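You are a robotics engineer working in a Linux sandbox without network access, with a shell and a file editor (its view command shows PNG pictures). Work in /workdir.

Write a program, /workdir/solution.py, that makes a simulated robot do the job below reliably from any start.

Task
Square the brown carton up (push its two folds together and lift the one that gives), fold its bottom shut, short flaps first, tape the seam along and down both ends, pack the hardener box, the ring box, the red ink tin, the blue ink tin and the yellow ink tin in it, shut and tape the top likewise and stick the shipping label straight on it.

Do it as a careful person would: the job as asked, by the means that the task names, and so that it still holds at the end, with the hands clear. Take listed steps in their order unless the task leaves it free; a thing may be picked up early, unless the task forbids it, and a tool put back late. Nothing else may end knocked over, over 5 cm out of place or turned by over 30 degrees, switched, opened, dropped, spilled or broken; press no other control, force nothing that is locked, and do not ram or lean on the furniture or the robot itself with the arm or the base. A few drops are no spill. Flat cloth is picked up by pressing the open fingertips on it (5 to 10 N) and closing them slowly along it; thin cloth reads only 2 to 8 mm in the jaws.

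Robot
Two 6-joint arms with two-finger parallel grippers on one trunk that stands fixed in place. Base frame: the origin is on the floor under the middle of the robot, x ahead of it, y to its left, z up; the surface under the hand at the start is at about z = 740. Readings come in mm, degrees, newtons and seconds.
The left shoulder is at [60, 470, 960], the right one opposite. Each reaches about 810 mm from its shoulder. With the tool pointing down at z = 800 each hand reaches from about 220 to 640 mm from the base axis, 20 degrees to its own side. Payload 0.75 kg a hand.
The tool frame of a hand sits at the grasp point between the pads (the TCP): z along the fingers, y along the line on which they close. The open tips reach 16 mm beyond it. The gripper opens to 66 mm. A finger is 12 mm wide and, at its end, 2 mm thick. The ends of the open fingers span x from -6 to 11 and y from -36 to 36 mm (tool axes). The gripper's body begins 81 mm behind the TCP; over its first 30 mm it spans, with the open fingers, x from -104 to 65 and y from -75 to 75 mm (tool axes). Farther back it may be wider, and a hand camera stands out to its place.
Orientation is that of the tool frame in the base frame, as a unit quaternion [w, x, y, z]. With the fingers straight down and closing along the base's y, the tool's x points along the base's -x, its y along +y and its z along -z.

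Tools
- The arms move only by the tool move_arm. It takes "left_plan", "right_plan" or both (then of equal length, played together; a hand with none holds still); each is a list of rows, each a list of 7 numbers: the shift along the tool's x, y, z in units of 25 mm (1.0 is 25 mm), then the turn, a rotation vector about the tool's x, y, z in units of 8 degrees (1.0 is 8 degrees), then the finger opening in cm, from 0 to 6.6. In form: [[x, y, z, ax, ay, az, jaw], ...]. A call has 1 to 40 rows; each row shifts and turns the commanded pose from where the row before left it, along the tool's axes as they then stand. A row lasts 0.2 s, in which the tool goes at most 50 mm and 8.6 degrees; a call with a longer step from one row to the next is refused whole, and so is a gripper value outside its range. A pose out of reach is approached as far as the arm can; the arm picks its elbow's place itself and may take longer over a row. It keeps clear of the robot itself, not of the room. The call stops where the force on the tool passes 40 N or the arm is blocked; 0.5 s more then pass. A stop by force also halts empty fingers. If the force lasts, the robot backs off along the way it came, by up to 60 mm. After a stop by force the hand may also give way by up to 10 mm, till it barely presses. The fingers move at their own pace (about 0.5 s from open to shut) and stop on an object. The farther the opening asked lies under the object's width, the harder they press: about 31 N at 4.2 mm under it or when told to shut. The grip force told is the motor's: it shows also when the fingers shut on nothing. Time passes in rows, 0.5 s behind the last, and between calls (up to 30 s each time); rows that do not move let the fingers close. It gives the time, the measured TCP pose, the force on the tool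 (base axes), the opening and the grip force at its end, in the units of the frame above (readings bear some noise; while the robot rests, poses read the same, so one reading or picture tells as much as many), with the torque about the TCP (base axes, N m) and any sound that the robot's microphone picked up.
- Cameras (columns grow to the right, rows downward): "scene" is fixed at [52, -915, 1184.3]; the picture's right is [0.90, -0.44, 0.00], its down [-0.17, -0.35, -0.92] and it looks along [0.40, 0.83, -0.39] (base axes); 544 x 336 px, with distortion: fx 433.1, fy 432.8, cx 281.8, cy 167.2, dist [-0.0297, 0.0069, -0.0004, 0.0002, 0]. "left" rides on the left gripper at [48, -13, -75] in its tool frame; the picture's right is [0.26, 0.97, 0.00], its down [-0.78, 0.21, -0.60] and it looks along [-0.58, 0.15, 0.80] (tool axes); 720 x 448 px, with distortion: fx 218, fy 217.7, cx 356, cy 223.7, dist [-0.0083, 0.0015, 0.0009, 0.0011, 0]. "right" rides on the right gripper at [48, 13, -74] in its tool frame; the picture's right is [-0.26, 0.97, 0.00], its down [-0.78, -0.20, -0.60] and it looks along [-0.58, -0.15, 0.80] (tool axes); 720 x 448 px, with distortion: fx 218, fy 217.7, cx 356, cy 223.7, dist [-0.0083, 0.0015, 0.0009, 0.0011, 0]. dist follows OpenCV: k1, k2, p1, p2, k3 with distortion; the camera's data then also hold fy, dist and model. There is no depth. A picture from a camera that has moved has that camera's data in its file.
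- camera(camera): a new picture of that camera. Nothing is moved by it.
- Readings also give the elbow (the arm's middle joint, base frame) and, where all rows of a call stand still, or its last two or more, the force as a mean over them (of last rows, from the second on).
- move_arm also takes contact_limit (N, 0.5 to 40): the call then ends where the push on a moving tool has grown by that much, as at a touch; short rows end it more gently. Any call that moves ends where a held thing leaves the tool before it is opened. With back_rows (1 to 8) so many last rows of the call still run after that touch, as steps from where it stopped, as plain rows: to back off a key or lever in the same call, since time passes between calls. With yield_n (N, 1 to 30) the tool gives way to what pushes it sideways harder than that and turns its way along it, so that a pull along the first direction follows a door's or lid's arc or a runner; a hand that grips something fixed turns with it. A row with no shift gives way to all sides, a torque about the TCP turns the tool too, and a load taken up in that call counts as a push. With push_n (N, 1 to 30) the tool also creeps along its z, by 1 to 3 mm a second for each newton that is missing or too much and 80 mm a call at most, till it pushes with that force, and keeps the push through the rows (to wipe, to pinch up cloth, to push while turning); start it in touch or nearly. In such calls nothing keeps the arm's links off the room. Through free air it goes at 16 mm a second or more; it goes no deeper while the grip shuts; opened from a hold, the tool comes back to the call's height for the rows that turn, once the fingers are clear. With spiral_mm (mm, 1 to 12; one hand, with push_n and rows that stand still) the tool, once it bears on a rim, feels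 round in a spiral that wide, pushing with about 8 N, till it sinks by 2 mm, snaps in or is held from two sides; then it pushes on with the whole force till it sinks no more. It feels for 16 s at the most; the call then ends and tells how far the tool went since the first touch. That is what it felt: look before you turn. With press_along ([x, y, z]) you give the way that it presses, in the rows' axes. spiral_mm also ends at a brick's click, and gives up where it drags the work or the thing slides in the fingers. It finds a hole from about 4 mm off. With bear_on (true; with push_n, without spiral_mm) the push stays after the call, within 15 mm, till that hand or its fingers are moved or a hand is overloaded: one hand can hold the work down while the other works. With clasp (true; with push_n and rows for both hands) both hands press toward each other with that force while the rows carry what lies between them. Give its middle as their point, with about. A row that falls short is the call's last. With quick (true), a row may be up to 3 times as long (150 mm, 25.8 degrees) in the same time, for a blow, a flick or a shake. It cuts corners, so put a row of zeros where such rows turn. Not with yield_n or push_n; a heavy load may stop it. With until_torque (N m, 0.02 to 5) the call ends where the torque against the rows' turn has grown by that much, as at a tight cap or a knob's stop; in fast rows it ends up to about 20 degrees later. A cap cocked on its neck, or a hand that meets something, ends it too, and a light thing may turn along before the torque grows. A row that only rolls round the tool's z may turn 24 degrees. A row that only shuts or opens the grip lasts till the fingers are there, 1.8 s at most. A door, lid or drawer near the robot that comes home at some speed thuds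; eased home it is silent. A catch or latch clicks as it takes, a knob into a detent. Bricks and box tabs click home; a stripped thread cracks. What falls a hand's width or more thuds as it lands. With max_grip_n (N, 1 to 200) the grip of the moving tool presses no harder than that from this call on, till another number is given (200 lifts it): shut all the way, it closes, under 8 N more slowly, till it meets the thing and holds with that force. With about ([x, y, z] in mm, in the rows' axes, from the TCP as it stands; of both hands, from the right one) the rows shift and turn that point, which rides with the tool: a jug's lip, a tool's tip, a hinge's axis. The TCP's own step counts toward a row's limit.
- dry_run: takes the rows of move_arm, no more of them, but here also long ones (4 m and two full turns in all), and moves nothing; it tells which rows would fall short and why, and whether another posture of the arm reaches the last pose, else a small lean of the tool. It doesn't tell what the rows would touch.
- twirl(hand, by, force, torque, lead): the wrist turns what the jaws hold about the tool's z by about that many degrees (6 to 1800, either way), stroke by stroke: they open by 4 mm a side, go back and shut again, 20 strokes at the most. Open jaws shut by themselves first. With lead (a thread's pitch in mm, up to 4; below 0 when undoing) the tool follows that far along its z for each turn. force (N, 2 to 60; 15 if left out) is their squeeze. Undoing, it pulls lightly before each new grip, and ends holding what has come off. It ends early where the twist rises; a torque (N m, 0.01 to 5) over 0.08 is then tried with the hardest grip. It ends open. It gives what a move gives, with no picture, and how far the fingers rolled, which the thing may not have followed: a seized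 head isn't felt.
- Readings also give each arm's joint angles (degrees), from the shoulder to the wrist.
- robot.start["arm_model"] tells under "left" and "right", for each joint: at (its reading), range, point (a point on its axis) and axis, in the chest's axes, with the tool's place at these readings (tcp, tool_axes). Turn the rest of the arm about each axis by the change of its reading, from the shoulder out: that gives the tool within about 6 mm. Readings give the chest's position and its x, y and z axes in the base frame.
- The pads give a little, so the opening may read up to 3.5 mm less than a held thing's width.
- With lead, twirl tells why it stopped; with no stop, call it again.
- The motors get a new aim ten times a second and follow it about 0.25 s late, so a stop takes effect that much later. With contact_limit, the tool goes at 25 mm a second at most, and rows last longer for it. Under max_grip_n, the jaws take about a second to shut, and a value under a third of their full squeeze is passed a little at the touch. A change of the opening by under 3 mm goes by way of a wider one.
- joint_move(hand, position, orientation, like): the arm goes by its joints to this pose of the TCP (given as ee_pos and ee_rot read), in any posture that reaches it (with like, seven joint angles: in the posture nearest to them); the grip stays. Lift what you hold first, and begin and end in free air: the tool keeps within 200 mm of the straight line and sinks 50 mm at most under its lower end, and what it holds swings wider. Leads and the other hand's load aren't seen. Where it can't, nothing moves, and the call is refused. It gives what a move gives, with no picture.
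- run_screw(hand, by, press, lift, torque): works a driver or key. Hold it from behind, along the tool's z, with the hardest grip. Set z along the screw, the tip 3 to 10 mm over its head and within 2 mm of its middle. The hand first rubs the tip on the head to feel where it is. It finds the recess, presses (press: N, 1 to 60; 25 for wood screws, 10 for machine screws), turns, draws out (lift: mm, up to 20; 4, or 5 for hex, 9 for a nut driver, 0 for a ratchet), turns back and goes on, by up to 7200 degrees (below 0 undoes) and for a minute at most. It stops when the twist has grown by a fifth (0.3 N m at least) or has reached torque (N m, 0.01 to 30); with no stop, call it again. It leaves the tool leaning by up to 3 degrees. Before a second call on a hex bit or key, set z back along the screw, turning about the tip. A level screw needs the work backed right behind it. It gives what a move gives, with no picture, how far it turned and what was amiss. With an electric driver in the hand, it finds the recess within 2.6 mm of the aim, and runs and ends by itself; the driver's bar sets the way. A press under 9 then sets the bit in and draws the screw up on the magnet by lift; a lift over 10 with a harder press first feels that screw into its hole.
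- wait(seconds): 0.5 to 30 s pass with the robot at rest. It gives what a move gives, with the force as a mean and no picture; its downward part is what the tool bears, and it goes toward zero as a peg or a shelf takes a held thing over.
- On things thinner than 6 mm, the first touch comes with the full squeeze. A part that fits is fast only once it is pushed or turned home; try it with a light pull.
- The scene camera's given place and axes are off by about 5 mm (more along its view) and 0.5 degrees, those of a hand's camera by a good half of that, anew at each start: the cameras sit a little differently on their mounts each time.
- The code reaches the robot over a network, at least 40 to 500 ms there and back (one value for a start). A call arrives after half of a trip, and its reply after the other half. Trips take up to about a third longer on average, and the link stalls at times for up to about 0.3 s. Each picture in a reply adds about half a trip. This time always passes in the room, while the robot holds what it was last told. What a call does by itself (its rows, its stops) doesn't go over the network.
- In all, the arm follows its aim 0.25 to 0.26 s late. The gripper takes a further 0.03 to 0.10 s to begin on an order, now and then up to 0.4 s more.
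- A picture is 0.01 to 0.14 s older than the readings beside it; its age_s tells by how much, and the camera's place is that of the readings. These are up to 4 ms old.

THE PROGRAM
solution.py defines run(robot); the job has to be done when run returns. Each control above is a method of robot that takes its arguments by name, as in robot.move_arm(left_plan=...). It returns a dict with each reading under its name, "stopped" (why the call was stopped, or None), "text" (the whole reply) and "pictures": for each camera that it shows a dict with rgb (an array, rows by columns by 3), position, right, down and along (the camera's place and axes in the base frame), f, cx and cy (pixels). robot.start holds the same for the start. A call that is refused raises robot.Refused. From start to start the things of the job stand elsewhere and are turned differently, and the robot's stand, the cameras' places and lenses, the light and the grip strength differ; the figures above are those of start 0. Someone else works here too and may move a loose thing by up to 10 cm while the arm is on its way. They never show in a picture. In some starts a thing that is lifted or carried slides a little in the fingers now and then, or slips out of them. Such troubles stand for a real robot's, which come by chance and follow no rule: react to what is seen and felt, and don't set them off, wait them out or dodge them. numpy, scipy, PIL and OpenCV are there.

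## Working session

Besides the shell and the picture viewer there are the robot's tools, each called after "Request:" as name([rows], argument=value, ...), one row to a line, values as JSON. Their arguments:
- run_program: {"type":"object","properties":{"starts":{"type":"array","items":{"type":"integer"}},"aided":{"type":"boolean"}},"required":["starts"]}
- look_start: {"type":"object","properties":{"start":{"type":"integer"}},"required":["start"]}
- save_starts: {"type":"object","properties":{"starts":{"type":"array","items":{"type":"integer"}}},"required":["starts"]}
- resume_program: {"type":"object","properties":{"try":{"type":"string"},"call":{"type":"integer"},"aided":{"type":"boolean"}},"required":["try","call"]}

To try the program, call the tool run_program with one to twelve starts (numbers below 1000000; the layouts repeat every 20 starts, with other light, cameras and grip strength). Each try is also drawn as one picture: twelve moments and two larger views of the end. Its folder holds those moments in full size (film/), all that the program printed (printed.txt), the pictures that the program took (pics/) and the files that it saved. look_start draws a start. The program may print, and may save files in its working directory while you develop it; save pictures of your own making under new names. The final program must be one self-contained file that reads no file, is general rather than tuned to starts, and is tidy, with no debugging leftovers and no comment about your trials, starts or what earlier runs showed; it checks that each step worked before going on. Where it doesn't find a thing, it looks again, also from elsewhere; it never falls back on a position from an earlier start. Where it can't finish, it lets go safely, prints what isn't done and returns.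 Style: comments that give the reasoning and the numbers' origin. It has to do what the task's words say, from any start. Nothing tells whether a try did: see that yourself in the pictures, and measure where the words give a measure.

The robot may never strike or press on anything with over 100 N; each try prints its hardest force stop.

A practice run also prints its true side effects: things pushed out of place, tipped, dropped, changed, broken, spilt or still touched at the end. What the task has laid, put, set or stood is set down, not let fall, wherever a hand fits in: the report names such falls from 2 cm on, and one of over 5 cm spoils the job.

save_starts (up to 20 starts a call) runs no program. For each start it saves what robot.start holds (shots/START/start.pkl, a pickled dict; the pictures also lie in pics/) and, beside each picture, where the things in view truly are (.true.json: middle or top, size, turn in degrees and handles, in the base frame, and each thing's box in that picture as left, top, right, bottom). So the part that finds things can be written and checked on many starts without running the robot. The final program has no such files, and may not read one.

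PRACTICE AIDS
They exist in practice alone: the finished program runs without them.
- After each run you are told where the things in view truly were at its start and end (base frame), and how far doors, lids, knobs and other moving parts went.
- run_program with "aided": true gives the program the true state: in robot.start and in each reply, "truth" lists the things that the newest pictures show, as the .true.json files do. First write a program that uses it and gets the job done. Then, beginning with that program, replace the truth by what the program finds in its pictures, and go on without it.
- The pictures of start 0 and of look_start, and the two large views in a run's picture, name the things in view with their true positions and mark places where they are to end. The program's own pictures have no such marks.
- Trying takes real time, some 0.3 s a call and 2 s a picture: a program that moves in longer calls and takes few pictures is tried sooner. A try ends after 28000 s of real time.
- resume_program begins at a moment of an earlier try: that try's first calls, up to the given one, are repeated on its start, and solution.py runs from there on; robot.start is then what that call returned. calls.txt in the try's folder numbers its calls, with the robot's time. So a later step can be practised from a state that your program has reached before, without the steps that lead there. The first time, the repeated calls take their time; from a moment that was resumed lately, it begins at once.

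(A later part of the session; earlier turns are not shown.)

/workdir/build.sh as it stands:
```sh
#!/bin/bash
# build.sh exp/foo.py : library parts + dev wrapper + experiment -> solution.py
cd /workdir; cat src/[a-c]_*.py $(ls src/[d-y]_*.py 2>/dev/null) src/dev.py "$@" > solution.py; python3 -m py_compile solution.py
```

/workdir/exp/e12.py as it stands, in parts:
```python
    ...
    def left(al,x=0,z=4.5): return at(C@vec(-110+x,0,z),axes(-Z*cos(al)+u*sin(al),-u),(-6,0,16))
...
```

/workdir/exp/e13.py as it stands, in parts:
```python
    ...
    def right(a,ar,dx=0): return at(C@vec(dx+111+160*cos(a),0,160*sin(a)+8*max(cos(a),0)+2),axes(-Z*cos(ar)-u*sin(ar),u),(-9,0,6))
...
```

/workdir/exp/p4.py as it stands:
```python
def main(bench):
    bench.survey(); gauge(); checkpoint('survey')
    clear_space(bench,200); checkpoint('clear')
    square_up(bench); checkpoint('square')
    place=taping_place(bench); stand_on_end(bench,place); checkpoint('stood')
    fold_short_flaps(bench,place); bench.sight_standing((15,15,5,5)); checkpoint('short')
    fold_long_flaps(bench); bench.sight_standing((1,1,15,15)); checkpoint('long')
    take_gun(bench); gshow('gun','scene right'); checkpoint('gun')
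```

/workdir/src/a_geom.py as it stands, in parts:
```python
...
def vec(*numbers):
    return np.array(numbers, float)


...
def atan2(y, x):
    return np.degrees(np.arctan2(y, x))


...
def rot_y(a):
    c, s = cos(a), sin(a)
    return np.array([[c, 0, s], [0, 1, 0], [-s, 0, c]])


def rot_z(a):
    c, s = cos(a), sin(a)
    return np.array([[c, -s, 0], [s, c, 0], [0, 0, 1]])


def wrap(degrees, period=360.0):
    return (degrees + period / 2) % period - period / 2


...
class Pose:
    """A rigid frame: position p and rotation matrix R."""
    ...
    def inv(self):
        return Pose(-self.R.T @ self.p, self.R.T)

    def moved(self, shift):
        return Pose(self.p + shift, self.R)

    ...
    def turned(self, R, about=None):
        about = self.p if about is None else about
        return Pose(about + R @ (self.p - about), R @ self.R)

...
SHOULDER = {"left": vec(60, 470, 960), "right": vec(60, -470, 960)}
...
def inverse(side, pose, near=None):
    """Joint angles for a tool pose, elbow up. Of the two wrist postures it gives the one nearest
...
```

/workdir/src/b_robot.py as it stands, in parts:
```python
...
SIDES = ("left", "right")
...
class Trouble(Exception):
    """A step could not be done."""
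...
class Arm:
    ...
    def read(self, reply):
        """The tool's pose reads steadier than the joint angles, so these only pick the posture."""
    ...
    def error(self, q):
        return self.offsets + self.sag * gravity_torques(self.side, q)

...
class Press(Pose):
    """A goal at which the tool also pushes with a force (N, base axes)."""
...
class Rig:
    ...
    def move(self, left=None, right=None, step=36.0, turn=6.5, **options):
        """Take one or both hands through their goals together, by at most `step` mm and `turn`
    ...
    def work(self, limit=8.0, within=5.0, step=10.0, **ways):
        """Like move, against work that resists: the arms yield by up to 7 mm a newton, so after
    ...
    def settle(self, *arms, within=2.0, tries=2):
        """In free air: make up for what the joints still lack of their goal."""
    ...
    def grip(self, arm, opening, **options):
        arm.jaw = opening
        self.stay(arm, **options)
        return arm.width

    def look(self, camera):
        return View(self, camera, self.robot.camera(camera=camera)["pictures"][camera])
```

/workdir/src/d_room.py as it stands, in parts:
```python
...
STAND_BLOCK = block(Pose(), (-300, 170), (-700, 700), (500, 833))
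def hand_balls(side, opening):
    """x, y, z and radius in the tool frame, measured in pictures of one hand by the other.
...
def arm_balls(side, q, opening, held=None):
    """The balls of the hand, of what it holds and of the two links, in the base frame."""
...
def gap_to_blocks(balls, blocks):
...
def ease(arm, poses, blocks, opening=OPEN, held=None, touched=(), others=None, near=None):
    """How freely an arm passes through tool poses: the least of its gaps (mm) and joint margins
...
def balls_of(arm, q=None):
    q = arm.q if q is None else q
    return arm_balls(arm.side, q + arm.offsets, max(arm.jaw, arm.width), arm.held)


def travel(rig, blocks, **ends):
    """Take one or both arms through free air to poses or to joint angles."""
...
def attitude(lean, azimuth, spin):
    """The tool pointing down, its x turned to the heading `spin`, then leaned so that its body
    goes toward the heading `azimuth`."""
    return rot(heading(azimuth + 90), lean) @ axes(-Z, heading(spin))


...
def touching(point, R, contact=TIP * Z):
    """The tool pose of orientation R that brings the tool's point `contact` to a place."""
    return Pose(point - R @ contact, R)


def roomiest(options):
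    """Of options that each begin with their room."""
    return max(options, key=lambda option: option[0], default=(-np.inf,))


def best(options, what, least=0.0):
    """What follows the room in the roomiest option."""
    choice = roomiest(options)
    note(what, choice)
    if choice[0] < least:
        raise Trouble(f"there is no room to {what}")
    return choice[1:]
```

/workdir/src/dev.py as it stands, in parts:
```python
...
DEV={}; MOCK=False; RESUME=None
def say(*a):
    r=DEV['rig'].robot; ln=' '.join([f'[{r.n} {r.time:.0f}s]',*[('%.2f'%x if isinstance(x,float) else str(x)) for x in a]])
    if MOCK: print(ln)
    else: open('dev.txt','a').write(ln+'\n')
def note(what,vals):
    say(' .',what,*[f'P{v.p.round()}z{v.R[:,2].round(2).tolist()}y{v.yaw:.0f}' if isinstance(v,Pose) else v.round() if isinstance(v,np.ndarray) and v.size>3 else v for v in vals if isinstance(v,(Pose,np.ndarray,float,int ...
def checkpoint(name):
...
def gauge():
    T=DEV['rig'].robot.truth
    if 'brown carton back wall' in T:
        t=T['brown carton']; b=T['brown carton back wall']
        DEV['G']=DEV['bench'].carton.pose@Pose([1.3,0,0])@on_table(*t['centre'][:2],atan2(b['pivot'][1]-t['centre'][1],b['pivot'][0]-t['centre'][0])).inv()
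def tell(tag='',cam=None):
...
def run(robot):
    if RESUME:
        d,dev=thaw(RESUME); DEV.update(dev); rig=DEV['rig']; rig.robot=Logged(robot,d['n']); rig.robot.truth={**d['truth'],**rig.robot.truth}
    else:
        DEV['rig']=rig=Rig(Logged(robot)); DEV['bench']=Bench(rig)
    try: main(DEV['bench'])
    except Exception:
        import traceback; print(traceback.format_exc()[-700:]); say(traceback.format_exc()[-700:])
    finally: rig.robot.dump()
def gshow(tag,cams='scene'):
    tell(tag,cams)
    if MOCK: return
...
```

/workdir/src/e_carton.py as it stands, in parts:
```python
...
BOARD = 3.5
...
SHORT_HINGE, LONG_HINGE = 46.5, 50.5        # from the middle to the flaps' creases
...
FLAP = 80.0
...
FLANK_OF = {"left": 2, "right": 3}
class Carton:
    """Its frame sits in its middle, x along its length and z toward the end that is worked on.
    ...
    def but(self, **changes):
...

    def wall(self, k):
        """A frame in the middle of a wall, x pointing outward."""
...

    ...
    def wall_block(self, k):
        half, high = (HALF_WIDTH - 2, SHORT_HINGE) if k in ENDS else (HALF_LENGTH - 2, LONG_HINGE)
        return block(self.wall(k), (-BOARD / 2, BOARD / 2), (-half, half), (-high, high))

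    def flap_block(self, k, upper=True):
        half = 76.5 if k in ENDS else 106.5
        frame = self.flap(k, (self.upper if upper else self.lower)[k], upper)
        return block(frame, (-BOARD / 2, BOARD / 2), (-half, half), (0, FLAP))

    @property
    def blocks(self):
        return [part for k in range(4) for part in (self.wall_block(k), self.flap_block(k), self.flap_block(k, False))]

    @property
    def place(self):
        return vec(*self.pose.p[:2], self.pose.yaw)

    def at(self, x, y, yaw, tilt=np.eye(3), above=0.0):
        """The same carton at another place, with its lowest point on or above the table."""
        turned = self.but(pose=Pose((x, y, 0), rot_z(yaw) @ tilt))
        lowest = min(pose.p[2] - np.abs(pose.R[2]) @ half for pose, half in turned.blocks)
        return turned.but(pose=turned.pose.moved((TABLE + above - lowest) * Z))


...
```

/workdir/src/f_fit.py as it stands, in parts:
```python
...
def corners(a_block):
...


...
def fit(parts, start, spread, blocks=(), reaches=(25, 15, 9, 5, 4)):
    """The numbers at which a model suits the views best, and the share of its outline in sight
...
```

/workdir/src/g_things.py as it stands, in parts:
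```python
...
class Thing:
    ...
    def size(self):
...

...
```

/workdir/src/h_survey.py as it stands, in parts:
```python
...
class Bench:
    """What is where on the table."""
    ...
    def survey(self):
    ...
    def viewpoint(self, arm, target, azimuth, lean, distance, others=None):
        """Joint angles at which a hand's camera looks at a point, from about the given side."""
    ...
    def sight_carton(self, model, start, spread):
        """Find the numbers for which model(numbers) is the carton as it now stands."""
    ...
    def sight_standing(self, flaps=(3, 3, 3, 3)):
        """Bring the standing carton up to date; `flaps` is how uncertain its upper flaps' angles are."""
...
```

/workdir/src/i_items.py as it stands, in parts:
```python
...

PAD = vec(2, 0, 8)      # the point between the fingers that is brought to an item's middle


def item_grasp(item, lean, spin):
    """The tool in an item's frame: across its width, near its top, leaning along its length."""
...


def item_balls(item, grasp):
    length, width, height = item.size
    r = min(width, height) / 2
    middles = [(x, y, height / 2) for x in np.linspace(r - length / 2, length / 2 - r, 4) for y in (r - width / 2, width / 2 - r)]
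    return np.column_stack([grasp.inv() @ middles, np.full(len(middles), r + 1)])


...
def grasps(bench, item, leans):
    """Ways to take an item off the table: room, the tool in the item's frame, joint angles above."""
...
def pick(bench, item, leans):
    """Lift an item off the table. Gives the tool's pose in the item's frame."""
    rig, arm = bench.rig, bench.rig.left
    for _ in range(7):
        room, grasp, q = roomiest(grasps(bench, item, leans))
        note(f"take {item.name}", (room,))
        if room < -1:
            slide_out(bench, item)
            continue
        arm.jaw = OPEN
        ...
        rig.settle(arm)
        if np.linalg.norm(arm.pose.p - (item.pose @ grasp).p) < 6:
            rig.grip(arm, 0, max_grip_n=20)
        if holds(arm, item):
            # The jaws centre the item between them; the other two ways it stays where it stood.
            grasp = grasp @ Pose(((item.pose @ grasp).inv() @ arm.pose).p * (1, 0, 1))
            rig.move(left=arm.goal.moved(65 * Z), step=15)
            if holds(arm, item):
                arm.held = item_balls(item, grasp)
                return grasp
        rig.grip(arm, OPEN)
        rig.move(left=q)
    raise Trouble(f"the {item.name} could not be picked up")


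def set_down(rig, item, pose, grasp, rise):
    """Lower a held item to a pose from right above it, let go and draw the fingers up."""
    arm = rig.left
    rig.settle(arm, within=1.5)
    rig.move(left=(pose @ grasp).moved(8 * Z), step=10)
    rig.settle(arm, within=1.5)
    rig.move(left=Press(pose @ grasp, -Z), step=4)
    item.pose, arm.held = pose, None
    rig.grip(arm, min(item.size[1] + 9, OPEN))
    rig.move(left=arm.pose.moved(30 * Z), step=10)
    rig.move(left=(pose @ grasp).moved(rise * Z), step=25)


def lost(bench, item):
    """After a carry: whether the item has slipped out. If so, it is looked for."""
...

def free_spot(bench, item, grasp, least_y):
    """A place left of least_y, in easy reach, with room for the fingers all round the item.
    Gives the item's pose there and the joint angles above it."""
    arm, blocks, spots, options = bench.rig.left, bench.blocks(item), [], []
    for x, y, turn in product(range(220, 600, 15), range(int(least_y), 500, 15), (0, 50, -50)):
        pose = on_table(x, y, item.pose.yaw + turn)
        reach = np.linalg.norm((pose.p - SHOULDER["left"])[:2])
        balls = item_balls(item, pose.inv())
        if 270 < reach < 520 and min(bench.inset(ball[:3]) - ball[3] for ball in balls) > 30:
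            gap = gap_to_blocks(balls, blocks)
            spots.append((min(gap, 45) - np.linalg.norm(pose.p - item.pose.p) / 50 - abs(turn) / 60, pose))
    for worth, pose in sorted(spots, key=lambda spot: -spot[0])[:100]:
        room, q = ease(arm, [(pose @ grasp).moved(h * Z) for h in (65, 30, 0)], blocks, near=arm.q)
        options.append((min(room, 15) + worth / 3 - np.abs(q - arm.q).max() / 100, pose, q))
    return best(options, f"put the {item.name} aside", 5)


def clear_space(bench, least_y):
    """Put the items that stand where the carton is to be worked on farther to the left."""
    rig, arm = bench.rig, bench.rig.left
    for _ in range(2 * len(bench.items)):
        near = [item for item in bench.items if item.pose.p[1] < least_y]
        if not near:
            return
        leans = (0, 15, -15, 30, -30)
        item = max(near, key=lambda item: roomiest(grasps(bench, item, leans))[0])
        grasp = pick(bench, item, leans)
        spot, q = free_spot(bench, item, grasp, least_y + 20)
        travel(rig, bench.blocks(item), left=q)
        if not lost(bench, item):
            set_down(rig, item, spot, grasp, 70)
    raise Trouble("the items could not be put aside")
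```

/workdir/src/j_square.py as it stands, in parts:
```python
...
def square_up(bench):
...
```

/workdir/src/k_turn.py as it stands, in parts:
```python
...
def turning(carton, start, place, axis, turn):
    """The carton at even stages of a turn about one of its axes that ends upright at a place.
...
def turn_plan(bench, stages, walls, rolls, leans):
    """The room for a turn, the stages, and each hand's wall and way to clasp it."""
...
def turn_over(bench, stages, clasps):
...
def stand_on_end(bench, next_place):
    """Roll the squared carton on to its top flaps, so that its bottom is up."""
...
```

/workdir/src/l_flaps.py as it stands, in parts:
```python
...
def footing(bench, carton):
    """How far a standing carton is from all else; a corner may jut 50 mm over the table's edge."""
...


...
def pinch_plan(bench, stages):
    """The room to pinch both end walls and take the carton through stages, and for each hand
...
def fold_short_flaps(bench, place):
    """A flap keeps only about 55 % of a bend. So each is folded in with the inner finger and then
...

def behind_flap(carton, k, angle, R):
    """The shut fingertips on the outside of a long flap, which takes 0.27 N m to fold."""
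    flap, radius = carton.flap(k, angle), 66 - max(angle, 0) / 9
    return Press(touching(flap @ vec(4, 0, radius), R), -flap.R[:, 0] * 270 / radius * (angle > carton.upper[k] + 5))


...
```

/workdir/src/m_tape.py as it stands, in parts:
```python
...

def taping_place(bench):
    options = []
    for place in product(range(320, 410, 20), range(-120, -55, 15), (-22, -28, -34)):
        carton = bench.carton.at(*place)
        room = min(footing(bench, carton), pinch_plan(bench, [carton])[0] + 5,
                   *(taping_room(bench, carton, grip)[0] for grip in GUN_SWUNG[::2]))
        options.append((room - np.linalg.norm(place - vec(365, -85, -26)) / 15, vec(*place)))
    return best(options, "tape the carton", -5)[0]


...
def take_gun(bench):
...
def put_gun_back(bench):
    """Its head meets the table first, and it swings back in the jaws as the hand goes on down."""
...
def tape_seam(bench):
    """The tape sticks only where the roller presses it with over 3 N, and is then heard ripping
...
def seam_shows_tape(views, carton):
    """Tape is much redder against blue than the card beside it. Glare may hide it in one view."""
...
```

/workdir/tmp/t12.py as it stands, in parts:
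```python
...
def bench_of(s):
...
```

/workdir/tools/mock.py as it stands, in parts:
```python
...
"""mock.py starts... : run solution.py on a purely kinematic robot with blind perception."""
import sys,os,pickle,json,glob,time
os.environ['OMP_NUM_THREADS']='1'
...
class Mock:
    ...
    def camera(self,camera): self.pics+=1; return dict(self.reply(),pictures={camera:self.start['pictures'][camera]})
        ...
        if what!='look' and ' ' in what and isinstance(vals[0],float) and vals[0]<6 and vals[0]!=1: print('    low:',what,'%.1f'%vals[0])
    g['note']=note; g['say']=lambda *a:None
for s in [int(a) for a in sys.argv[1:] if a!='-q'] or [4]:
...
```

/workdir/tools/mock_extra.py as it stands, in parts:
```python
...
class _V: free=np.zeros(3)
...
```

View /workdir/tmp/m.png

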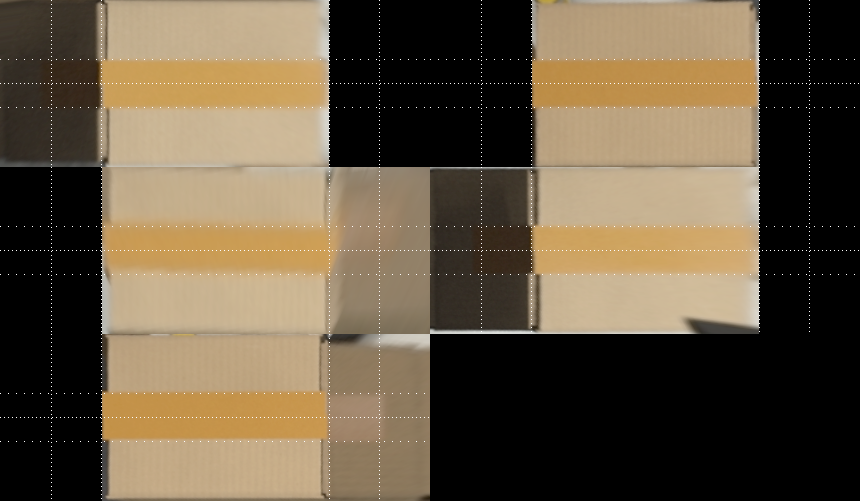

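```bash
cd /workdir; cat > tmp/t28.py <<'E'
exec(open('tmp/t12.py').read().split("if __name__")[0])
b=bench_of(8)
for flare in (-30,-20,-10,0):
  c=Carton(Pose(),upper=(0,0,flare,flare),lower=(90,)*4)
  walls=[p for k in range(4) for p in (c.wall_block(k),c.flap_block(k))]
  FL=-44.75
  print('flare',flare)
  for name,item,x,y,z,tilts in [('ring',b.ring_box,37,-33,FL,(0,-8)),('t1',b.tins[0],-23,-47,FL,(0,6)),('t2',b.tins[0],-23,12,FL,(0,6)),('t3',b.tins[0],22,48,FL,(0,-6)),('hard',b.hardener,-13,-10,FL+39,(0,))]:
    out=[]
    for spin in (range(0,360,15) if item in b.tins else (90,270)):
        o=[]
        for lean,tilt in product(range(-10,41,3),tilts):
            g=touching((item.size[2]-8)*Z,attitude(lean,spin,spin),PAD)
            P=Pose((x,y,z),rot_y(tilt))@g
            B=hand_balls('left',min(66,item.size[1]+9)); B=np.column_stack([P@B[:,:3],B[:,3]])
            o.append((gap_to_blocks(B,walls),lean,tilt))
        r=max(o)
        if r[0]>1: out.append('%d:%.0f(l%d,t%d)'%(spin,*r))
    print(' ',name,' '.join(out))
E
python3 tmp/t28.py
```

```text
flare -30
  ring 90:9(l20,t-8)
  t1 45:2(l38,t0) 60:8(l38,t6) 75:15(l38,t0) 90:20(l26,t6) 105:12(l23,t6) 120:6(l26,t6) 270:2(l-10,t0) 285:5(l-10,t6)
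  t2 0:2(l14,t0) 30:3(l8,t6) 45:10(l5,t6) 60:11(l2,t0) 75:9(l2,t6) 90:8(l2,t6) 105:11(l5,t6) 120:18(l5,t6) 135:16(l-1,t0) 150:12(l-4,t0) 165:5(l-1,t0) 180:4(l-1,t0) 195:11(l20,t6) 210:16(l14,t6) 225:21(l11,t6) 240:15(l11,t6) 255:12(l11,t6) 270:12(l11,t6) 285:15(l14,t6) 300:24(l14,t6) 315:23(l14,t6) 330:15(l17,t6) 345:10(l23,t0)
  t3 90:1(l-10,t0) 105:5(l-10,t0) 225:1(l38,t0) 240:7(l38,t-6) 255:14(l38,t0) 270:21(l29,t-6) 285:12(l23,t-6) 300:6(l26,t-6)
  hard 90:18(l17,t0) 270:18(l2,t0)
flare -20
  ring 90:8(l26,t-8)
  t1 45:2(l38,t0) 60:8(l38,t6) 75:15(l29,t6) 90:19(l32,t6) 105:9(l29,t6) 120:6(l26,t6)
  t2 30:1(l5,t6) 45:9(l5,t6) 60:7(l2,t6) 75:2(l5,t0) 90:3(l5,t6) 105:7(l5,t0) 120:13(l8,t6) 135:12(l-1,t0) 150:8(l-4,t0) 165:2(l-4,t0) 195:8(l23,t6) 210:15(l14,t6) 225:19(l14,t6) 240:11(l14,t6) 255:8(l14,t6) 270:8(l14,t6) 285:11(l17,t0) 300:20(l17,t6) 315:21(l14,t6) 330:13(l17,t6) 345:7(l26,t0)
  t3 225:1(l38,t0) 240:7(l38,t-6) 255:14(l29,t0) 270:20(l32,t-6) 285:10(l29,t-6) 300:6(l26,t-6)
  hard 90:18(l14,t0) 270:16(l5,t0)
flare -10
  ring 90:4(l26,t-8)
  t1 45:2(l38,t0) 60:8(l35,t0) 75:9(l32,t0) 90:8(l32,t0) 105:8(l32,t6) 120:2(l32,t6)
  t2 45:8(l2,t6) 60:1(l5,t0) 120:8(l8,t0) 135:7(l2,t0) 150:6(l-7,t0) 195:4(l26,t6) 210:10(l14,t6) 225:13(l17,t6) 240:6(l17,t6) 255:3(l17,t6) 270:4(l17,t0) 285:7(l20,t0) 300:14(l20,t6) 315:14(l17,t6) 330:10(l17,t0) 345:5(l29,t0)
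  t3 225:1(l38,t0) 240:7(l35,t0) 255:8(l32,t0) 270:8(l32,t0) 285:8(l32,t-6) 300:3(l32,t-6)
  hard 90:13(l14,t0) 270:5(l5,t0)
flare 0
  ring 
  t1 45:2(l38,t0)
  t2 120:1(l11,t0) 150:2(l-10,t0) 210:6(l17,t6) 225:6(l20,t6) 240:1(l23,t6) 315:6(l20,t6) 330:6(l17,t6) 345:1(l32,t0)
  t3 225:1(l38,t0)
  hard 90:8(l11,t0)
```

```bash
cd /workdir && python3 - <<'E'
import re
s=open('src/l_flaps.py').read()
i=s.index('def behind_flap')
s=s[:i]+'''def on_long_flap(carton, k, angle, way, R):
    """The shut fingertips on a long flap, to bend it in (way 1) or out (-1), which takes 0.27 N m."""
    flap, radius = carton.flap(k, angle), 66 - abs(angle) / 9
    push = way * 270 / radius * (way * (angle - carton.upper[k]) > 5)
    return Press(touching(flap @ vec(4 * way, 0, radius), R), -push * flap.R[:, 0])


def long_flap_plan(bench, carton, angle):
    """The room to bend both long flaps to an angle, and for each hand its attitude and first joint angles."""
    blocks, plan, others, way = bench.blocks(bench.carton), {}, None, np.sign(angle)
    for side, k in FLANK_OF.items():
        arm, outward, options = bench.rig.arms[side], carton.wall(k).yaw, []
        for lean, swerve, spin in product((35, 50) if way > 0 else (12, 24), (0, -30, 30, -55, 55), (180, 135, 225, 0)):
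            R = attitude(lean, outward + swerve, outward + swerve + spin)
            poses = [on_long_flap(carton, k, there, way, R) for there in (carton.upper[k] - 24 * way, angle / 2, angle)]
            room, q = ease(arm, poses, blocks, 0, others=others)
            room = min(room, gap_to_blocks(arm_balls(side, q, 0), carton.blocks) + 8)
            options.append((min(room, 18) - abs(swerve) / 30 - abs(spin - 180) / 90, R, q, poses[-1 if way > 0 else 0]))
        *plan[side], inmost = roomiest(options)
        others = arm_balls(side, inverse(side, inmost, plan[side][2]), 0)
    return min(choice[0] for choice in plan.values()), {side: choice[1:] for side, choice in plan.items()}


def bend_long_flaps(bench, angle):
    """Both at once, so that the two pushes cancel. They spring back nearly halfway."""
    rig, carton, way = bench.rig, bench.carton, np.sign(angle)
    plan, = best([long_flap_plan(bench, carton, angle)], "bend the long flaps", -6)

    def goals(angles):
        return {side: [on_long_flap(carton, FLANK_OF[side], there, way, R) for there in angles(carton.upper[FLANK_OF[side]])]
                for side, (R, _) in plan.items()}

    rig.left.jaw = rig.right.jaw = 0
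    travel(rig, bench.blocks(), **{side: q - rig.arms[side].error(q) for side, (_, q) in plan.items()})
    rig.settle(rig.left, rig.right)
    rig.work(**goals(lambda now: np.linspace(now - 2 * way, angle, abs(angle) // 11 + 1)))
    tell("bent", "scene")
    rig.move(step=10, **{side: [back.moved(0), off.moved(20 * Z)]
                         for side, (back, off) in goals(lambda now: (angle - 29 * way, angle - 64 * way)).items()})
    bench.carton = carton.but(upper=[*carton.upper[:2], *[0.66 * angle - 10 * way] * 2])
'''
open('src/l_flaps.py','w').write(s)
E
cat > src/n_pack.py <<'E'


# ----------------------------------------------------------------------------------------------
# Packing
# ----------------------------------------------------------------------------------------------

FLARE = -56     # bent out so far, the long flaps let the hand's cameras in
FLOOR = BOARD / 2 - SHORT_HINGE
# As they are creased, the top short flaps sweep both ends of the carton: they pass a tin within
# 50 mm of the middle and the ring box within 68. So the items go into the middle, the hardener box
# on two of the tins. In the order of Bench.items: x, y, height, and a tilt along the carton with
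# which the hand keeps off the nearer short flap.
SLOTS = [(37, -33, 0, -8), (-23, -47, -1, 6), (22, 48, -1, -6), (-23, 12, -1, 6), (-13, -12, 39, 3)]


def slot_pose(carton, slot, mirror):
    x, y, height, tilt = slot
    return carton.pose @ Pose((mirror[0] * x, mirror[1] * y, FLOOR + height), rot_y(mirror[0] * tilt))


def ways_in(bench, carton, item, slot, mirror):
    """Ways to lower an item into its slot: room, lean of the grasp, the item's turn, joint angles above."""
    arm, options, blocks = bench.rig.left, [], [*bench.blocks(bench.carton, *bench.items), *carton.rim]
    for lean, turn in product(range(2, 39, 6), range(0, 360, 15) if item in bench.tins else (90, 270)):
        pose = slot_pose(carton, slot, mirror) @ Pose(R=rot_z(turn)) @ item_grasp(item, lean, 0)
        hand = hand_balls("left", item.size[1] + 9)
        if gap_to_blocks(np.column_stack([pose @ hand[:, :3], hand[:, 3]]), carton.rim) > -5:
            room, q = ease(arm, [pose.moved(h * Z) for h in (185, 60, 0)], blocks, item.size[1] + 9)
            options.append((room, lean, turn, q))
    return options


def packing_plan(bench, carton):
    """The room to pack, and which way round the slots are best laid."""
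    return roomiest((min(roomiest(ways_in(bench, carton, item, slot, mirror))[0] for item, slot in zip(bench.items, SLOTS)), mirror)
                    for mirror in product((1, -1), repeat=2))
E
python3 - <<'E'
s=open('/workdir/src/e_carton.py').read()
s=s.replace('''    @property
    def place(self):''','''    @property
    def rim(self):
        return [part for k in range(4) for part in (self.wall_block(k), self.flap_block(k))]

    @property
    def place(self):''')
open('/workdir/src/e_carton.py','w').write(s)
E
cat > tmp/t29.py <<'E'
exec(open('tmp/t12.py').read().split("if __name__")[0])
import time
b=bench_of(8); b.feeder.pose=None
up=Carton(Pose(),lower=(90,)*4); start=vec(375,-85,-27)
for yaw in map(int,sys.argv[1:]):
    print('yaw',yaw,'(pack mirror flare pinch flip+ flip-)')
    for x in (320,360,400):
        row=''
        for y in (20,-10,-40,-70):
            T=up.at(x,y,yaw); t=time.time()
            p=packing_plan(b,T.but(upper=(0,0,-27,-27)))
            fl=[turn_plan(b,turning(up,start,vec(x,y,yaw),Y,t),FLANK_OF,range(-60,61,20),[(-33,33),(-20,33),(-33,20),(-10,25)])[0] for t in (180,-180)]
            row+=f' |{y}: %3.0f %s '%(p[0],''.join('+-'[m<0] for m in p[1]))+' '.join('%3.0f'%v for v in (long_flap_plan(b,T,FLARE)[0],pinch_plan(b,[T,up.at(*start)])[0],*fl))
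        print(x,row,flush=True)
E
export OMP_NUM_THREADS=1; time (python3 tmp/t29.py -10 -30 > tmp/a.txt & python3 tmp/t29.py -20 -40 > tmp/b.txt; wait); cat tmp/a.txt tmp/b.txt
```

```text
yaw -10 (pack mirror flare pinch flip+ flip-)
320  |20:   8 ++  15  11  17  18 |-10:   8 ++  15  11  17  17 |-40:   6 ++  15  11  16  17 |-70:  -4 ++  15  11  16  18
360  |20:   8 -+  15   7  16  18 |-10:   6 -+  15  14  16  18 |-40:   0 ++  15  18  15  17 |-70:  -5 ++  15  19  14  16
400  |20:   7 ++  15  -8  15  17 |-10:   1 ++  15  -7  14  16 |-40:  -5 ++  14   8  13  15 |-70: -12 ++  10  13  13  13
yaw -30 (pack mirror flare pinch flip+ flip-)
320  |20:   8 +-  15  19  11  10 |-10:   8 ++  15  19  11  11 |-40:   7 ++  15  19  11  11 |-70:   0 ++  15  19  11   9
360  |20:   8 ++  15  19  12  10 |-10:   8 -+  15  19  12   9 |-40:   3 ++  15  19  11   8 |-70:  -5 ++   9  19   9   6
400  |20:   8 ++  15  18  10   7 |-10:   3 ++  15  19   9   5 |-40:  -5 ++  15  19   6   3 |-70:  -8 -+  12  19   5  -0
yaw -20 (pack mirror flare pinch flip+ flip-)
320  |20:   8 ++  15  16  15  15 |-10:   8 -+  15  16  15  15 |-40:   6 ++  15  16  14  15 |-70:   0 -+  15  16  13  15
360  |20:   8 -+  15  18  14  16 |-10:   7 ++  15  19  13  15 |-40:   1 ++  15  19  13  13 |-70:  -5 ++  15  19  13  11
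400  |20:   8 -+  15   8  13  12 |-10:   6 ++  15  14  13  11 |-40:  -5 ++  15  18  12   9 |-70:  -5 -+  10  19  11   8
yaw -40 (pack mirror flare pinch flip+ flip-)
320  |20:   8 --  15  19  -4  -8 |-10:   8 ++  15  19  -4  -8 |-40:   8 -+  15  19  -4  -6 |-70:  -5 ++  15  19  -4  -4
360  |20:   8 --  15  19   9   3 |-10:   8 ++  15  19   6   2 |-40:  -5 ++  15  19   4  -1 |-70:  -5 -+  15  19   3  -2
400  |20:   8 -+  15  19   4  -0 |-10:  -5 ++  15  19   3  -2 |-40:  -5 -+  15  19   1  -4 |-70: -12 +-  10  18  -1  -7
real	0m49.330s
user	1m37.589s
sys	0m0.241s
```

```bash
cd /workdir && python3 - <<'E'
s=open('src/n_pack.py').read()
s=s[:s.index('def ways_in')]+'''def ways_in(bench, carton, item, slot, grasps=None):
    """Ways to lower an item into a slot: room, the grasp, the item's pose there, joint angles above."""
    arm, options, rim = bench.rig.left, [], carton.rim
    blocks, opening = [*bench.blocks(bench.carton, *bench.items), *rim], item.size[1] + 9
    hand = hand_balls("left", opening)
    for grasp in grasps or [item_grasp(item, lean, 0) for lean in range(2, 39, 6)]:
        for turn in range(0, 360, 15) if item in bench.tins else (90, 270):
            pose = slot @ Pose(R=rot_z(turn))
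            if gap_to_blocks(np.column_stack([pose @ grasp @ hand[:, :3], hand[:, 3]]), rim) > -5:
                room, q = ease(arm, [(pose @ grasp).moved(h * Z) for h in (over_rim(carton, slot), 60, 0)], blocks, opening)
                options.append((min(room, 14) - np.abs(q - arm.q).max() / 200, grasp, pose, q))
    return options


def over_rim(carton, slot):
    """How far above its slot an item is clear of the flaps."""
    return carton.pose.p[2] + LONG_HINGE + FLAP + 20 - slot.p[2]


def packing_plan(bench, carton):
    """The room to pack, and which way round the slots are best laid."""
    return roomiest((min(roomiest(ways_in(bench, carton, item, slot_pose(carton, slot, mirror)))[0]
                         for item, slot in zip(bench.items, SLOTS)), mirror) for mirror in product((1, -1), repeat=2))


def turn_upright(bench, next_place):
    """Turn the carton over on to its taped bottom, at a place where the left hand can pack it."""
    carton, options, plans = Carton(Pose(), lower=(90,) * 4), [], []
    for place in product(range(300, 425, 20), range(-70, 40, 15), (-10, -20, -30)):
        flared = carton.but(upper=(0, 0, FLARE, FLARE)).at(*place)
        # Farther than 565 mm from its shoulder, the hand cannot lean as it must.
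        too_far = max(np.linalg.norm(place[:2] - SHOULDER["left"][:2]) - 565, 0)
        room = min(footing(bench, flared) - 5, pinch_plan(bench, [flared, carton.at(*next_place)])[0], 10 - too_far / 4)
        options.append((room - np.linalg.norm(place - vec(340, -10, -20)) / 40, place))
    for room, place in sorted(options, reverse=True)[:6]:
        upright = carton.at(*place)
        room = min(room, long_flap_plan(bench, upright, FLARE)[0], packing_plan(bench, upright.but(upper=(0, 0, -25, -25)))[0])
        for turn in (180, -180):
            plan = turn_plan(bench, turning(carton, bench.carton.place, place, Y, turn), FLANK_OF,
                             range(-60, 61, 15), [(-33, 33), (-20, 33), (-33, 20), (-10, 25)])
            plans.append((min(room, plan[0]) + (room + plan[0]) / 10, *plan[1:]))
    turn_over(bench, *best(plans, "turn the carton upright", -3))
    note("place", (bench.carton.place,))
    bench.sight_standing()


def pack_item(bench, item, slot, mirror):
    """False if it has to be taken up again."""
    rig, arm = bench.rig, bench.rig.left

    def ways(grasps=None):
        return ways_in(bench, bench.carton, item, slot_pose(bench.carton, slot, mirror), grasps)

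    options = ways()
    leans = {round(lean_of(grasp)) for room, grasp, _, _ in options if room > roomiest(options)[0] - 3}
    grasp = pick(bench, item, leans)
    for _ in range(4):
        room, *way = roomiest(ways([grasp]))
        note("way in", (room, grasp))
        if room < -4:
            break
        _, pose, q = way
        travel(rig, bench.blocks(item), left=q - arm.error(q))
        if lost(bench, item):
            return False
        views = [rig.look(camera) for camera in rig.mounts]
        before, grasp = grasp, sight_held(arm, item, grasp, views[0])
        if bench.carton_stayed(views) and np.linalg.norm(grasp.p - before.p) < 6 and abs(lean_of(grasp) - lean_of(before)) < 6:
            pose = Pose(slot_pose(bench.carton, slot, mirror).p, pose.R)
            rig.move(left=(pose @ grasp).moved((over_rim(bench.carton, pose) - 15) * Z), step=10)
            set_down(rig, item, pose, grasp, over_rim(bench.carton, pose))
            bench.packed.append(item)
            return True
    put_aside(bench, item, grasp)
    return False


def pack(bench):
    rig, middle = bench.rig, bench.carton.pose.p
    mirror, = best([packing_plan(bench, bench.carton)], "pack the carton", -4)
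    # The right hand watches the carton from where it is out of the left one's way.
    travel(rig, bench.blocks(), right=bench.viewpoint(rig.right, middle, -100, 45, 450, balls_of(rig.left)))
    for item, slot in zip(bench.items, SLOTS):
        if item not in bench.packed and not any(pack_item(bench, item, slot, mirror) for _ in range(4)):
            raise Trouble(f"the {item.name} could not be packed")
        ishow(item)
'''
open('src/n_pack.py','w').write(s)

s=open('src/i_items.py').read()
s=s.replace('''def item_balls(item, grasp):''','''def lean_of(grasp):
    return atan2(-grasp.R[2, 0], -grasp.R[2, 2])


def item_balls(item, grasp):''')
s=s.replace('''def set_down(rig''','''def sight_held(arm, item, grasp, view):
    """The grasp as the hand's camera shows it: the item may have slid or swung between the pads."""
    def seen(numbers):
        return (Pose(numbers[:3] + PAD, rot_y(numbers[3])) @ Pose(-PAD) @ grasp.inv()).inv()

    paint, solids = item.looks[0]
    numbers, agreement = fit(lambda numbers: [([view], paint, [view.tool @ seen(numbers).inv() @ solid for solid in solids])],
                             np.zeros(4), [6, 1, 5, 5], reaches=(12, 8, 5, 3, 2))
    note("held", (agreement, numbers[:3], numbers[3]))
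    grasp = seen(numbers) if agreement > 0.4 else grasp
    item.pose, arm.held = view.tool @ grasp.inv(), item_balls(item, grasp)
    return grasp


def set_down(rig''')
s=s.replace('''PAD = vec(2, 0, 8)      # the point between the fingers that is brought to an item's middle
''','''PAD = vec(2, 0, 8)      # the point between the fingers that is brought to an item's middle
ASIDE = 200             # left of this y an item is out of the carton's way
''')
s=s.replace('''def free_spot(bench, item, grasp, least_y):
    """A place left of least_y, in easy reach''','''def free_spot(bench, item, grasp):
    """A place out of the way, in easy reach''').replace('range(int(least_y), 500, 15)','range(ASIDE + 20, 500, 15)')
s=s[:s.index('def clear_space')]+'''def put_aside(bench, item, grasp):
    spot, q = free_spot(bench, item, grasp)
    travel(bench.rig, bench.blocks(item), left=q)
    if not lost(bench, item):
        set_down(bench.rig, item, spot, sight_held(bench.rig.left, item, grasp, bench.rig.look("left")), 70)


def clear_space(bench):
    """Put the items that stand where the carton is to be worked on farther to the left."""
    for _ in range(2 * len(bench.items)):
        near = [item for item in bench.items if item.pose.p[1] < ASIDE]
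        if not near:
            return
        leans = (0, 15, -15, 30, -30)
        item = max(near, key=lambda item: roomiest(grasps(bench, item, leans))[0])
        put_aside(bench, item, pick(bench, item, leans))
    raise Trouble("the items could not be put aside")
'''
open('src/i_items.py','w').write(s)

s=open('src/h_survey.py').read()
s+='''
    def carton_stayed(self, views=None, within=6.0):
        """A last look before the standing carton is touched. False if it is not where it was."""
        carton, views = self.carton, views or [self.rig.look(camera) for camera in self.rig.mounts]

        def model(numbers):
            return carton.but(pose=carton.pose.moved([*numbers[:2], 0]).turned(rot_z(numbers[2])))

        numbers, agreement = fit(lambda numbers: [(views, "taped card", [corners(part) for part in model(numbers).blocks])],
                                 np.zeros(3), [10, 10, 4], [STAND_BLOCK, *self.blocks(carton)], reaches=(15, 9, 5, 4))
        note("carton still", (agreement, numbers))
        if agreement < 0.5:
            self.sight_carton(model, np.zeros(3), [30, 30, 8])
            return False
        self.carton = model(numbers)
        return np.linalg.norm(numbers * (1, 1, 2)) < within
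'''
open('src/h_survey.py','w').write(s)

s=open('src/dev.py').read()
s+='''def ishow(item,cams='left right scene'):
    tell(item.name,cams)
    if MOCK: return
    r=DEV['rig'].robot; b=DEV['bench']; T=r.truth
    a,c=[DEV['G']@vec(*T[f'brown carton {k} wall']['centre']) for k in SIDES]; C=Pose((a+c)/2,rot_z(wrap(atan2(*(c-a)[1::-1]),180)))
    seen={}
    for e in r.log[-3:]:
        for t in e['reply'].get('truth',[]):
            p=C.inv()@(DEV['G']@vec(*t['centre']))
            if 'carton' not in t['name'] and abs(p[0])<130 and abs(p[1])<100: seen[tuple(p.round())]=f"{t['name']}{p} {({k:v for k,v in t.items() if k not in ('name','centre','size','box')})}"
    say('   meant',C.inv()@(item.pose@(item.size[2]/2*Z)),'est carton',b.carton.place)
    for v in seen.values(): say('      ',v)
'''
open('src/dev.py','w').write(s)
E
cat tools/mock_extra.py; cat >> tools/mock_extra.py <<'E'
def _look(rig,c):
    rig.robot.camera(camera=c); v=_V(); v.tool=rig.arms[c].pose if c in rig.arms else None; return v
Rig.look=_look
E
cat > exp/p6.py <<'E'

def main(bench):
    bench.survey(); gauge(); checkpoint('survey')
    clear_space(bench); checkpoint('clear')
    square_up(bench); checkpoint('square')
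    place=taping_place(bench); stand_on_end(bench,place); checkpoint('stood')
    fold_short_flaps(bench,place); bench.sight_standing((15,15,5,5)); checkpoint('short')
    bend_long_flaps(bench,89); bench.sight_standing((1,1,15,15)); checkpoint('long')
    take_gun(bench); gshow('gun','scene right'); checkpoint('gun')
    say(tape_seam(bench))
    put_gun_back(bench); bench.sight_standing(); seam_shows_tape(bench.carton_views,bench.carton); checkpoint('back')
    place=taping_place(bench,Carton(Pose(),lower=(90,)*4)); note('top tape',(place,))
    turn_upright(bench,place); checkpoint('upright')
    bend_long_flaps(bench,FLARE); bench.sight_standing((3,3,15,15)); checkpoint('flared')
    pack(bench); checkpoint('packed')
    fold_short_flaps(bench,place); bench.sight_standing((15,15,5,5)); checkpoint('short2')
    bend_long_flaps(bench,89); bench.sight_standing((1,1,15,15)); checkpoint('long2')
    take_gun(bench); gshow('gun','scene right'); checkpoint('gun2')
    say(tape_seam(bench))
    put_gun_back(bench); bench.sight_standing(); seam_shows_tape(bench.carton_views,bench.carton); checkpoint('back2')
E
python3 - <<'E'
s=open('/workdir/src/m_tape.py').read()
s=s.replace('''def taping_place(bench):''','''def taping_place(bench, carton):''').replace("        carton = bench.carton.at(*place)\n        room = min(footing","        carton = carton.at(*place)\n        room = min(footing")
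open('/workdir/src/m_tape.py','w').write(s)
E
sed -i 's/place=taping_place(bench);/place=taping_place(bench,bench.carton);/' exp/p6.py; ./build.sh exp/p6.py && python3 tools/mock.py 14 | grep -v '\. look\|\. work' | tail -60 | cut -c1-150
```

```text
g['holds_gun']=lambda *a:True
class _V: free=np.zeros(3)
Rig.look=lambda rig,c: rig.robot.camera(camera=c) and _V()
g['seam_shows_tape']=lambda *a:True
_rep=Mock.reply; Mock.reply=lambda m:dict(_rep(m),heard='rip rip')
_say=g['say']; g['say']=lambda *a: a[0]=='heard' or _say(*a)
[1 7s] CHECKPOINT survey wall=0
[1 7s]  . take red ink tin 14.34
[3 10s]  . red ink tin 1.00 [0. 0. 0.]
[7 16s]  . put the red ink tin aside 28.27 P[430. 235. 740.]z[0.0, 0.0, 1.0]y0 [  33.   26.   97.   -0.   57. -147.]
[9 18s]  . held 1.00 [0. 0. 0.] 0.00
[14 25s]  . take ring box 4.34
[16 28s]  . ring box 1.00 [0. 0. 0.]
[20 34s]  . put the ring box aside 27.81 P[475. 385. 740.]z[0.0, 0.0, 1.0]y71 [ 19.  26. 102. -19.  54. -78.]
[22 37s]  . held 1.00 [0. 0. 0.] 0.00
[27 44s] CHECKPOINT clear wall=1
[27 44s]  . square the carton up 16.82 [400. -80. -80.]
[27 44s]  . slide the carton along 11.42 P[-87.  -5.  21.]z[0.44, 0.32, -0.84]y-144 [54. 43. 75. -0. 29.  0.]
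[27 44s]  . slide the carton along 24.50 P[201.  -1.  28.]z[-0.03, 0.08, -1.0]y-68 [ 22.  19. 110.  -0.  46.   0.]
[31 49s]  . carton 1.00 [0. 0. 0.]
[40 61s]  . carton 1.00 [0. 0. 0.]
[55 102s]  . carton 1.00 [400. -80. -80.  85.]
Traceback (most recent call last):
  File "/workdir/solution.py", line 2258, in run
    try: main(DEV['bench'])
         ~~~~^^^^^^^^^^^^^^
  File "/workdir/solution.py", line 2283, in main
    square_up(bench); checkpoint('square')
                      ~~~~~~~~~~^^^^^^^^^^
  File "/workdir/solution.py", line 2221, in checkpoint
    _pk.dump(dict(n=r.n,truth=r.truth,dev=enc(DEV)),open(f'ck_{name}.pkl','wb'))
    ~~~~~~~~^^^^^^^^^^^^^^^^^^^^^^^^^^^^^^^^^^^^^^^^^^^^^^^^^^^^^^^^^^^^^^^^^^^^
_pickle.PicklingError: Can't pickle <class 'sol.Pose'>: import of module 'sol' failed

[56 103s] Traceback (most recent call last):
  File "/workdir/solution.py", line 2258, in run
    try: main(DEV['bench'])
         ~~~~^^^^^^^^^^^^^^
  File "/workdir/solution.py", line 2283, in main
    square_up(bench); checkpoint('square')
                      ~~~~~~~~~~^^^^^^^^^^
  File "/workdir/solution.py", line 2221, in checkpoint
    _pk.dump(dict(n=r.n,truth=r.truth,dev=enc(DEV)),open(f'ck_{name}.pkl','wb'))
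    ~~~~~~~~^^^^^^^^^^^^^^^^^^^^^^^^^^^^^^^^^^^^^^^^^^^^^^^^^^^^^^^^^^^^^^^^^^^^
_pickle.PicklingError: Can't pickle <class 'sol.Pose'>: import of module 'sol' failed

14 mock: robot time 103 s, 43 calls, 13 pics, cpu 2.1 s
```

```bash
cd /workdir && sed -i 's/^class _V: free=np.zeros(3)/class _V(View):\n    free=np.zeros(3)\n    def __init__(s): pass/' tools/mock_extra.py && python3 tools/mock.py 14 | grep -v '\. look\|\. work' | awk '/CHECKPOINT back /{f=1} f' | grep -v 'held 1.00\|still 1.00\|tin 1.00' | cut -c1-150
```

```text
[162 309s] CHECKPOINT back wall=9
[162 309s]  . tape the carton 17.31 [400. -60. -28.]
[162 309s]  . top tape [400. -60. -28.]
[162 309s]  . turn the carton upright 9.74
[170 336s]  . place [360.   5. -20.]
[176 342s]  . carton 1.00 [360.   5. -20.   0.   0.   0.   0.   0.]
[177 343s] CHECKPOINT upright wall=25
[177 343s]  . bend the long flaps 14.70
", line 2292, in main
    bend_long_flaps(bench,FLARE); bench.sight_standing((3,3,15,15)); checkpoint('flared')
    ~~~~~~~~~~~~~~~^^^^^^^^^^^^^
  File "/workdir/solution.py", line 1850, in bend_long_flaps
    travel(rig, bench.blocks(), **{side: q - rig.arms[side].error(q) for side, (_, q) in plan.items()})
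    ~~~~~~^^^^^^^^^^^^^^^^^^^^^^^^^^^^^^^^^^^^^^^^^^^^^^^^^^^^^^^^^^^^^^^^^^^^^^^^^^^^^^^^^^^^^^^^^^^^^
  File "/workdir/solution.py", line 730, in travel
    for then in route(now, end, gap):
                ~~~~~^^^^^^^^^^^^^^^
  File "/workdir/solution.py", line 669, in route
    raise Trouble("an arm has no room where it should go")
sol.Trouble: an arm has no room where it should go

[177 343s] ", line 2292, in main
    bend_long_flaps(bench,FLARE); bench.sight_standing((3,3,15,15)); checkpoint('flared')
    ~~~~~~~~~~~~~~~^^^^^^^^^^^^^
  File "/workdir/solution.py", line 1850, in bend_long_flaps
    travel(rig, bench.blocks(), **{side: q - rig.arms[side].error(q) for side, (_, q) in plan.items()})
    ~~~~~~^^^^^^^^^^^^^^^^^^^^^^^^^^^^^^^^^^^^^^^^^^^^^^^^^^^^^^^^^^^^^^^^^^^^^^^^^^^^^^^^^^^^^^^^^^^^^
  File "/workdir/solution.py", line 730, in travel
    for then in route(now, end, gap):
                ~~~~~^^^^^^^^^^^^^^^
  File "/workdir/solution.py", line 669, in route
    raise Trouble("an arm has no room where it should go")
sol.Trouble: an arm has no room where it should go

14 mock: robot time 343 s, 129 calls, 42 pics, cpu 24.8 s
```

```bash
cd /workdir && python3 - <<'E'
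s=open('src/l_flaps.py').read()
s=s.replace('''    rig.left.jaw = rig.right.jaw = 0
    travel(''','''    for arm in rig.arms.values():
        rig.grip(arm, 0)
    travel(''')
open('src/l_flaps.py','w').write(s)
s=open('src/dev.py').read()
s=s.replace("print(traceback.format_exc()[-700:]); say(traceback.format_exc()[-700:])","tb='\\n'.join(l for l in traceback.format_exc().split('\\n') if not l.startswith('    '))[-600:]; MOCK or print(tb); say(tb)")
open('src/dev.py','w').write(s)
E
sed -i "s/g\['say'\]=lambda \*a:None/g['say']=lambda *a:'Trace' in str(a[0]) or 'File' in str(a[0]) and None or ('line ' in str(a[0]) and print(a[0][-330:]))/" tools/mock.py; grep -n "g\['note'\]" tools/mock.py; python3 - <<'E'
s=open('/workdir/tools/mock.py').read()
import re
s=re.sub(r"g\['say'\]=lambda \*a:'Trace'.*","g['say']=lambda *a:'line ' in str(a[0]) and print('    ERR',' '.join(re.findall(r'in (\\\\w+)\\\\n',a[0])),a[0].strip().split('\\\\n')[-1])",s)
s=s.replace('import sys,os','import re,sys,os')
open('/workdir/tools/mock.py','w').write(s)
E
./build.sh exp/p6.py; python3 tools/mock.py 14 | grep -v '\. look\|\. work' | awk '/CHECKPOINT upright /{f=1} f' | grep -v 'held 1.00\|still 1.00\|tin 1.00' | cut -c1-150
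```

```text
41:    g['note']=note; g['say']=lambda *a:'Trace' in str(a[0]) or 'File' in str(a[0]) and None or ('line ' in str(a[0]) and print(a[0][-330:]))
[179 345s] CHECKPOINT upright wall=26
[179 345s]  . bend the long flaps 14.70
[193 369s]  . carton 1.00 [360.   5. -20.   0.   0.   0. -27. -27.]
[194 370s] CHECKPOINT flared wall=26
[194 370s]  . pack the carton 7.84
[195 371s]  . take ring box 12.89
[197 374s]  . ring box 1.00 [0. 0. 0.]
[201 380s]  . way in 5.64 P[ 1. -0. 23.]z[-0.34, 0.0, -0.94]y0
[211 396s]  . take red ink tin 13.19
[217 406s]  . way in 13.76 P[ 0.  2. 36.]z[-0.0, -0.44, -0.9]y90
[227 422s]  . take blue ink tin 13.03
[233 433s]  . way in 7.38 P[ 0.  2. 36.]z[-0.0, -0.44, -0.9]y90
[244 455s]  . take yellow ink tin 14.08
[250 466s]  . way in 11.45 P[ 0.  2. 36.]z[0.0, 0.03, -1.0]y-90
[261 489s]  . take hardener box 14.08
[263 492s]  . hardener box 1.00 [0. 0. 0.]
[267 498s]  . way in 13.83 P[-1. -0. 28.]z[-0.14, 0.0, -0.99]y0
[277 514s] CHECKPOINT packed wall=29
[277 514s]  . fold the short flaps 18.25
[290 541s]  . carton 1.00 [400. -60. -28.   0.  90.  90. -27. -27.]
[291 542s] CHECKPOINT short2 wall=29
[291 542s]  . bend the long flaps 17.00
[308 571s]  . carton 1.00 [400. -60. -28.   0.  90.  90.  49.  49.]
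[309 572s] CHECKPOINT long2 wall=30
[312 575s]  . tape gun 1.00 [0. 0. 0.]
[318 583s]  . gun in hand 1.00 [-203.3   33.5   21.7] 40.00 [161.7  33.5 123.6] [0. 0. 0.]
[319 584s] CHECKPOINT gun2 wall=30
[327 597s]  . gun in hand 1.00 [-203.3   33.5   21.7] 40.00 [161.7  33.5 123.6] [0. 0. 0.]
[335 611s]  . gun in hand 1.00 [-203.3   33.5   21.7] 40.00 [161.7  33.5 123.6] [0. 0. 0.]
[341 625s]  . gun in hand 1.00 [-203.3   33.5   21.7] 40.00 [161.7  33.5 123.6] [0. 0. 0.]
[345 637s]  . gun in hand 1.00 [-203.3   33.5   21.7] 40.00 [161.7  33.5 123.6] [0. 0. 0.]
[346 638s] CHECKPOINT edge wall=30
[352 656s] True
[359 672s]  . tape gun 1.00 [0. 0. 0.]
[363 677s]  . carton 1.00 [400. -60. -28.   0.  90.  90.  90.  90.]
[364 678s] CHECKPOINT back2 wall=31
14 mock: robot time 678 s, 270 calls, 88 pics, cpu 30.7 s
```

```bash
cd /workdir && python3 - <<'E'
s=open('src/i_items.py').read()
s=s.replace('''                arm.held = item_balls(item, grasp)
                return grasp
''','''                arm.held, spin = item_balls(item, grasp), Pose(R=rot_z(grasp.yaw))
                item.pose = item.pose @ spin
                return spin.inv() @ grasp
''').replace('''Gives the tool's pose in the item's frame."""''','''Gives the tool's pose in the item's frame, which is turned,
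    as the item's symmetry allows, so that the jaws close along its y."""''')
open('src/i_items.py','w').write(s)
E
cat > exp/p7.py <<'E'

RESUME='053_start14/ck_back.pkl'
def main(bench):
    place=DEV['place']=taping_place(bench,Carton(Pose(),lower=(90,)*4)); note('top tape',(place,))
    turn_upright(bench,place); checkpoint('upright')
    bend_long_flaps(bench,FLARE); bench.sight_standing((3,3,15,15)); checkpoint('flared')
    pack(bench); checkpoint('packed')
E
./build.sh exp/p7.py; python3 tools/mock.py 14 | grep 'way in\|mock\|line'
```

```text
[289 70s]  . way in 5.64 P[ 1. -0. 23.]z[-0.34, 0.0, -0.94]y0
[305 96s]  . way in 13.76 P[ 2. -0. 36.]z[-0.44, 0.0, -0.9]y0
[321 123s]  . way in 8.30 P[ 2. -0. 36.]z[-0.44, 0.0, -0.9]y0
[338 157s]  . way in 11.44 P[-2.  0. 36.]z[-0.03, 0.0, -1.0]y-0
[355 189s]  . way in 13.83 P[-1. -0. 28.]z[-0.14, 0.0, -0.99]y0
14 mock: robot time 206 s, 84 calls, 26 pics, cpu 20.7 s
```

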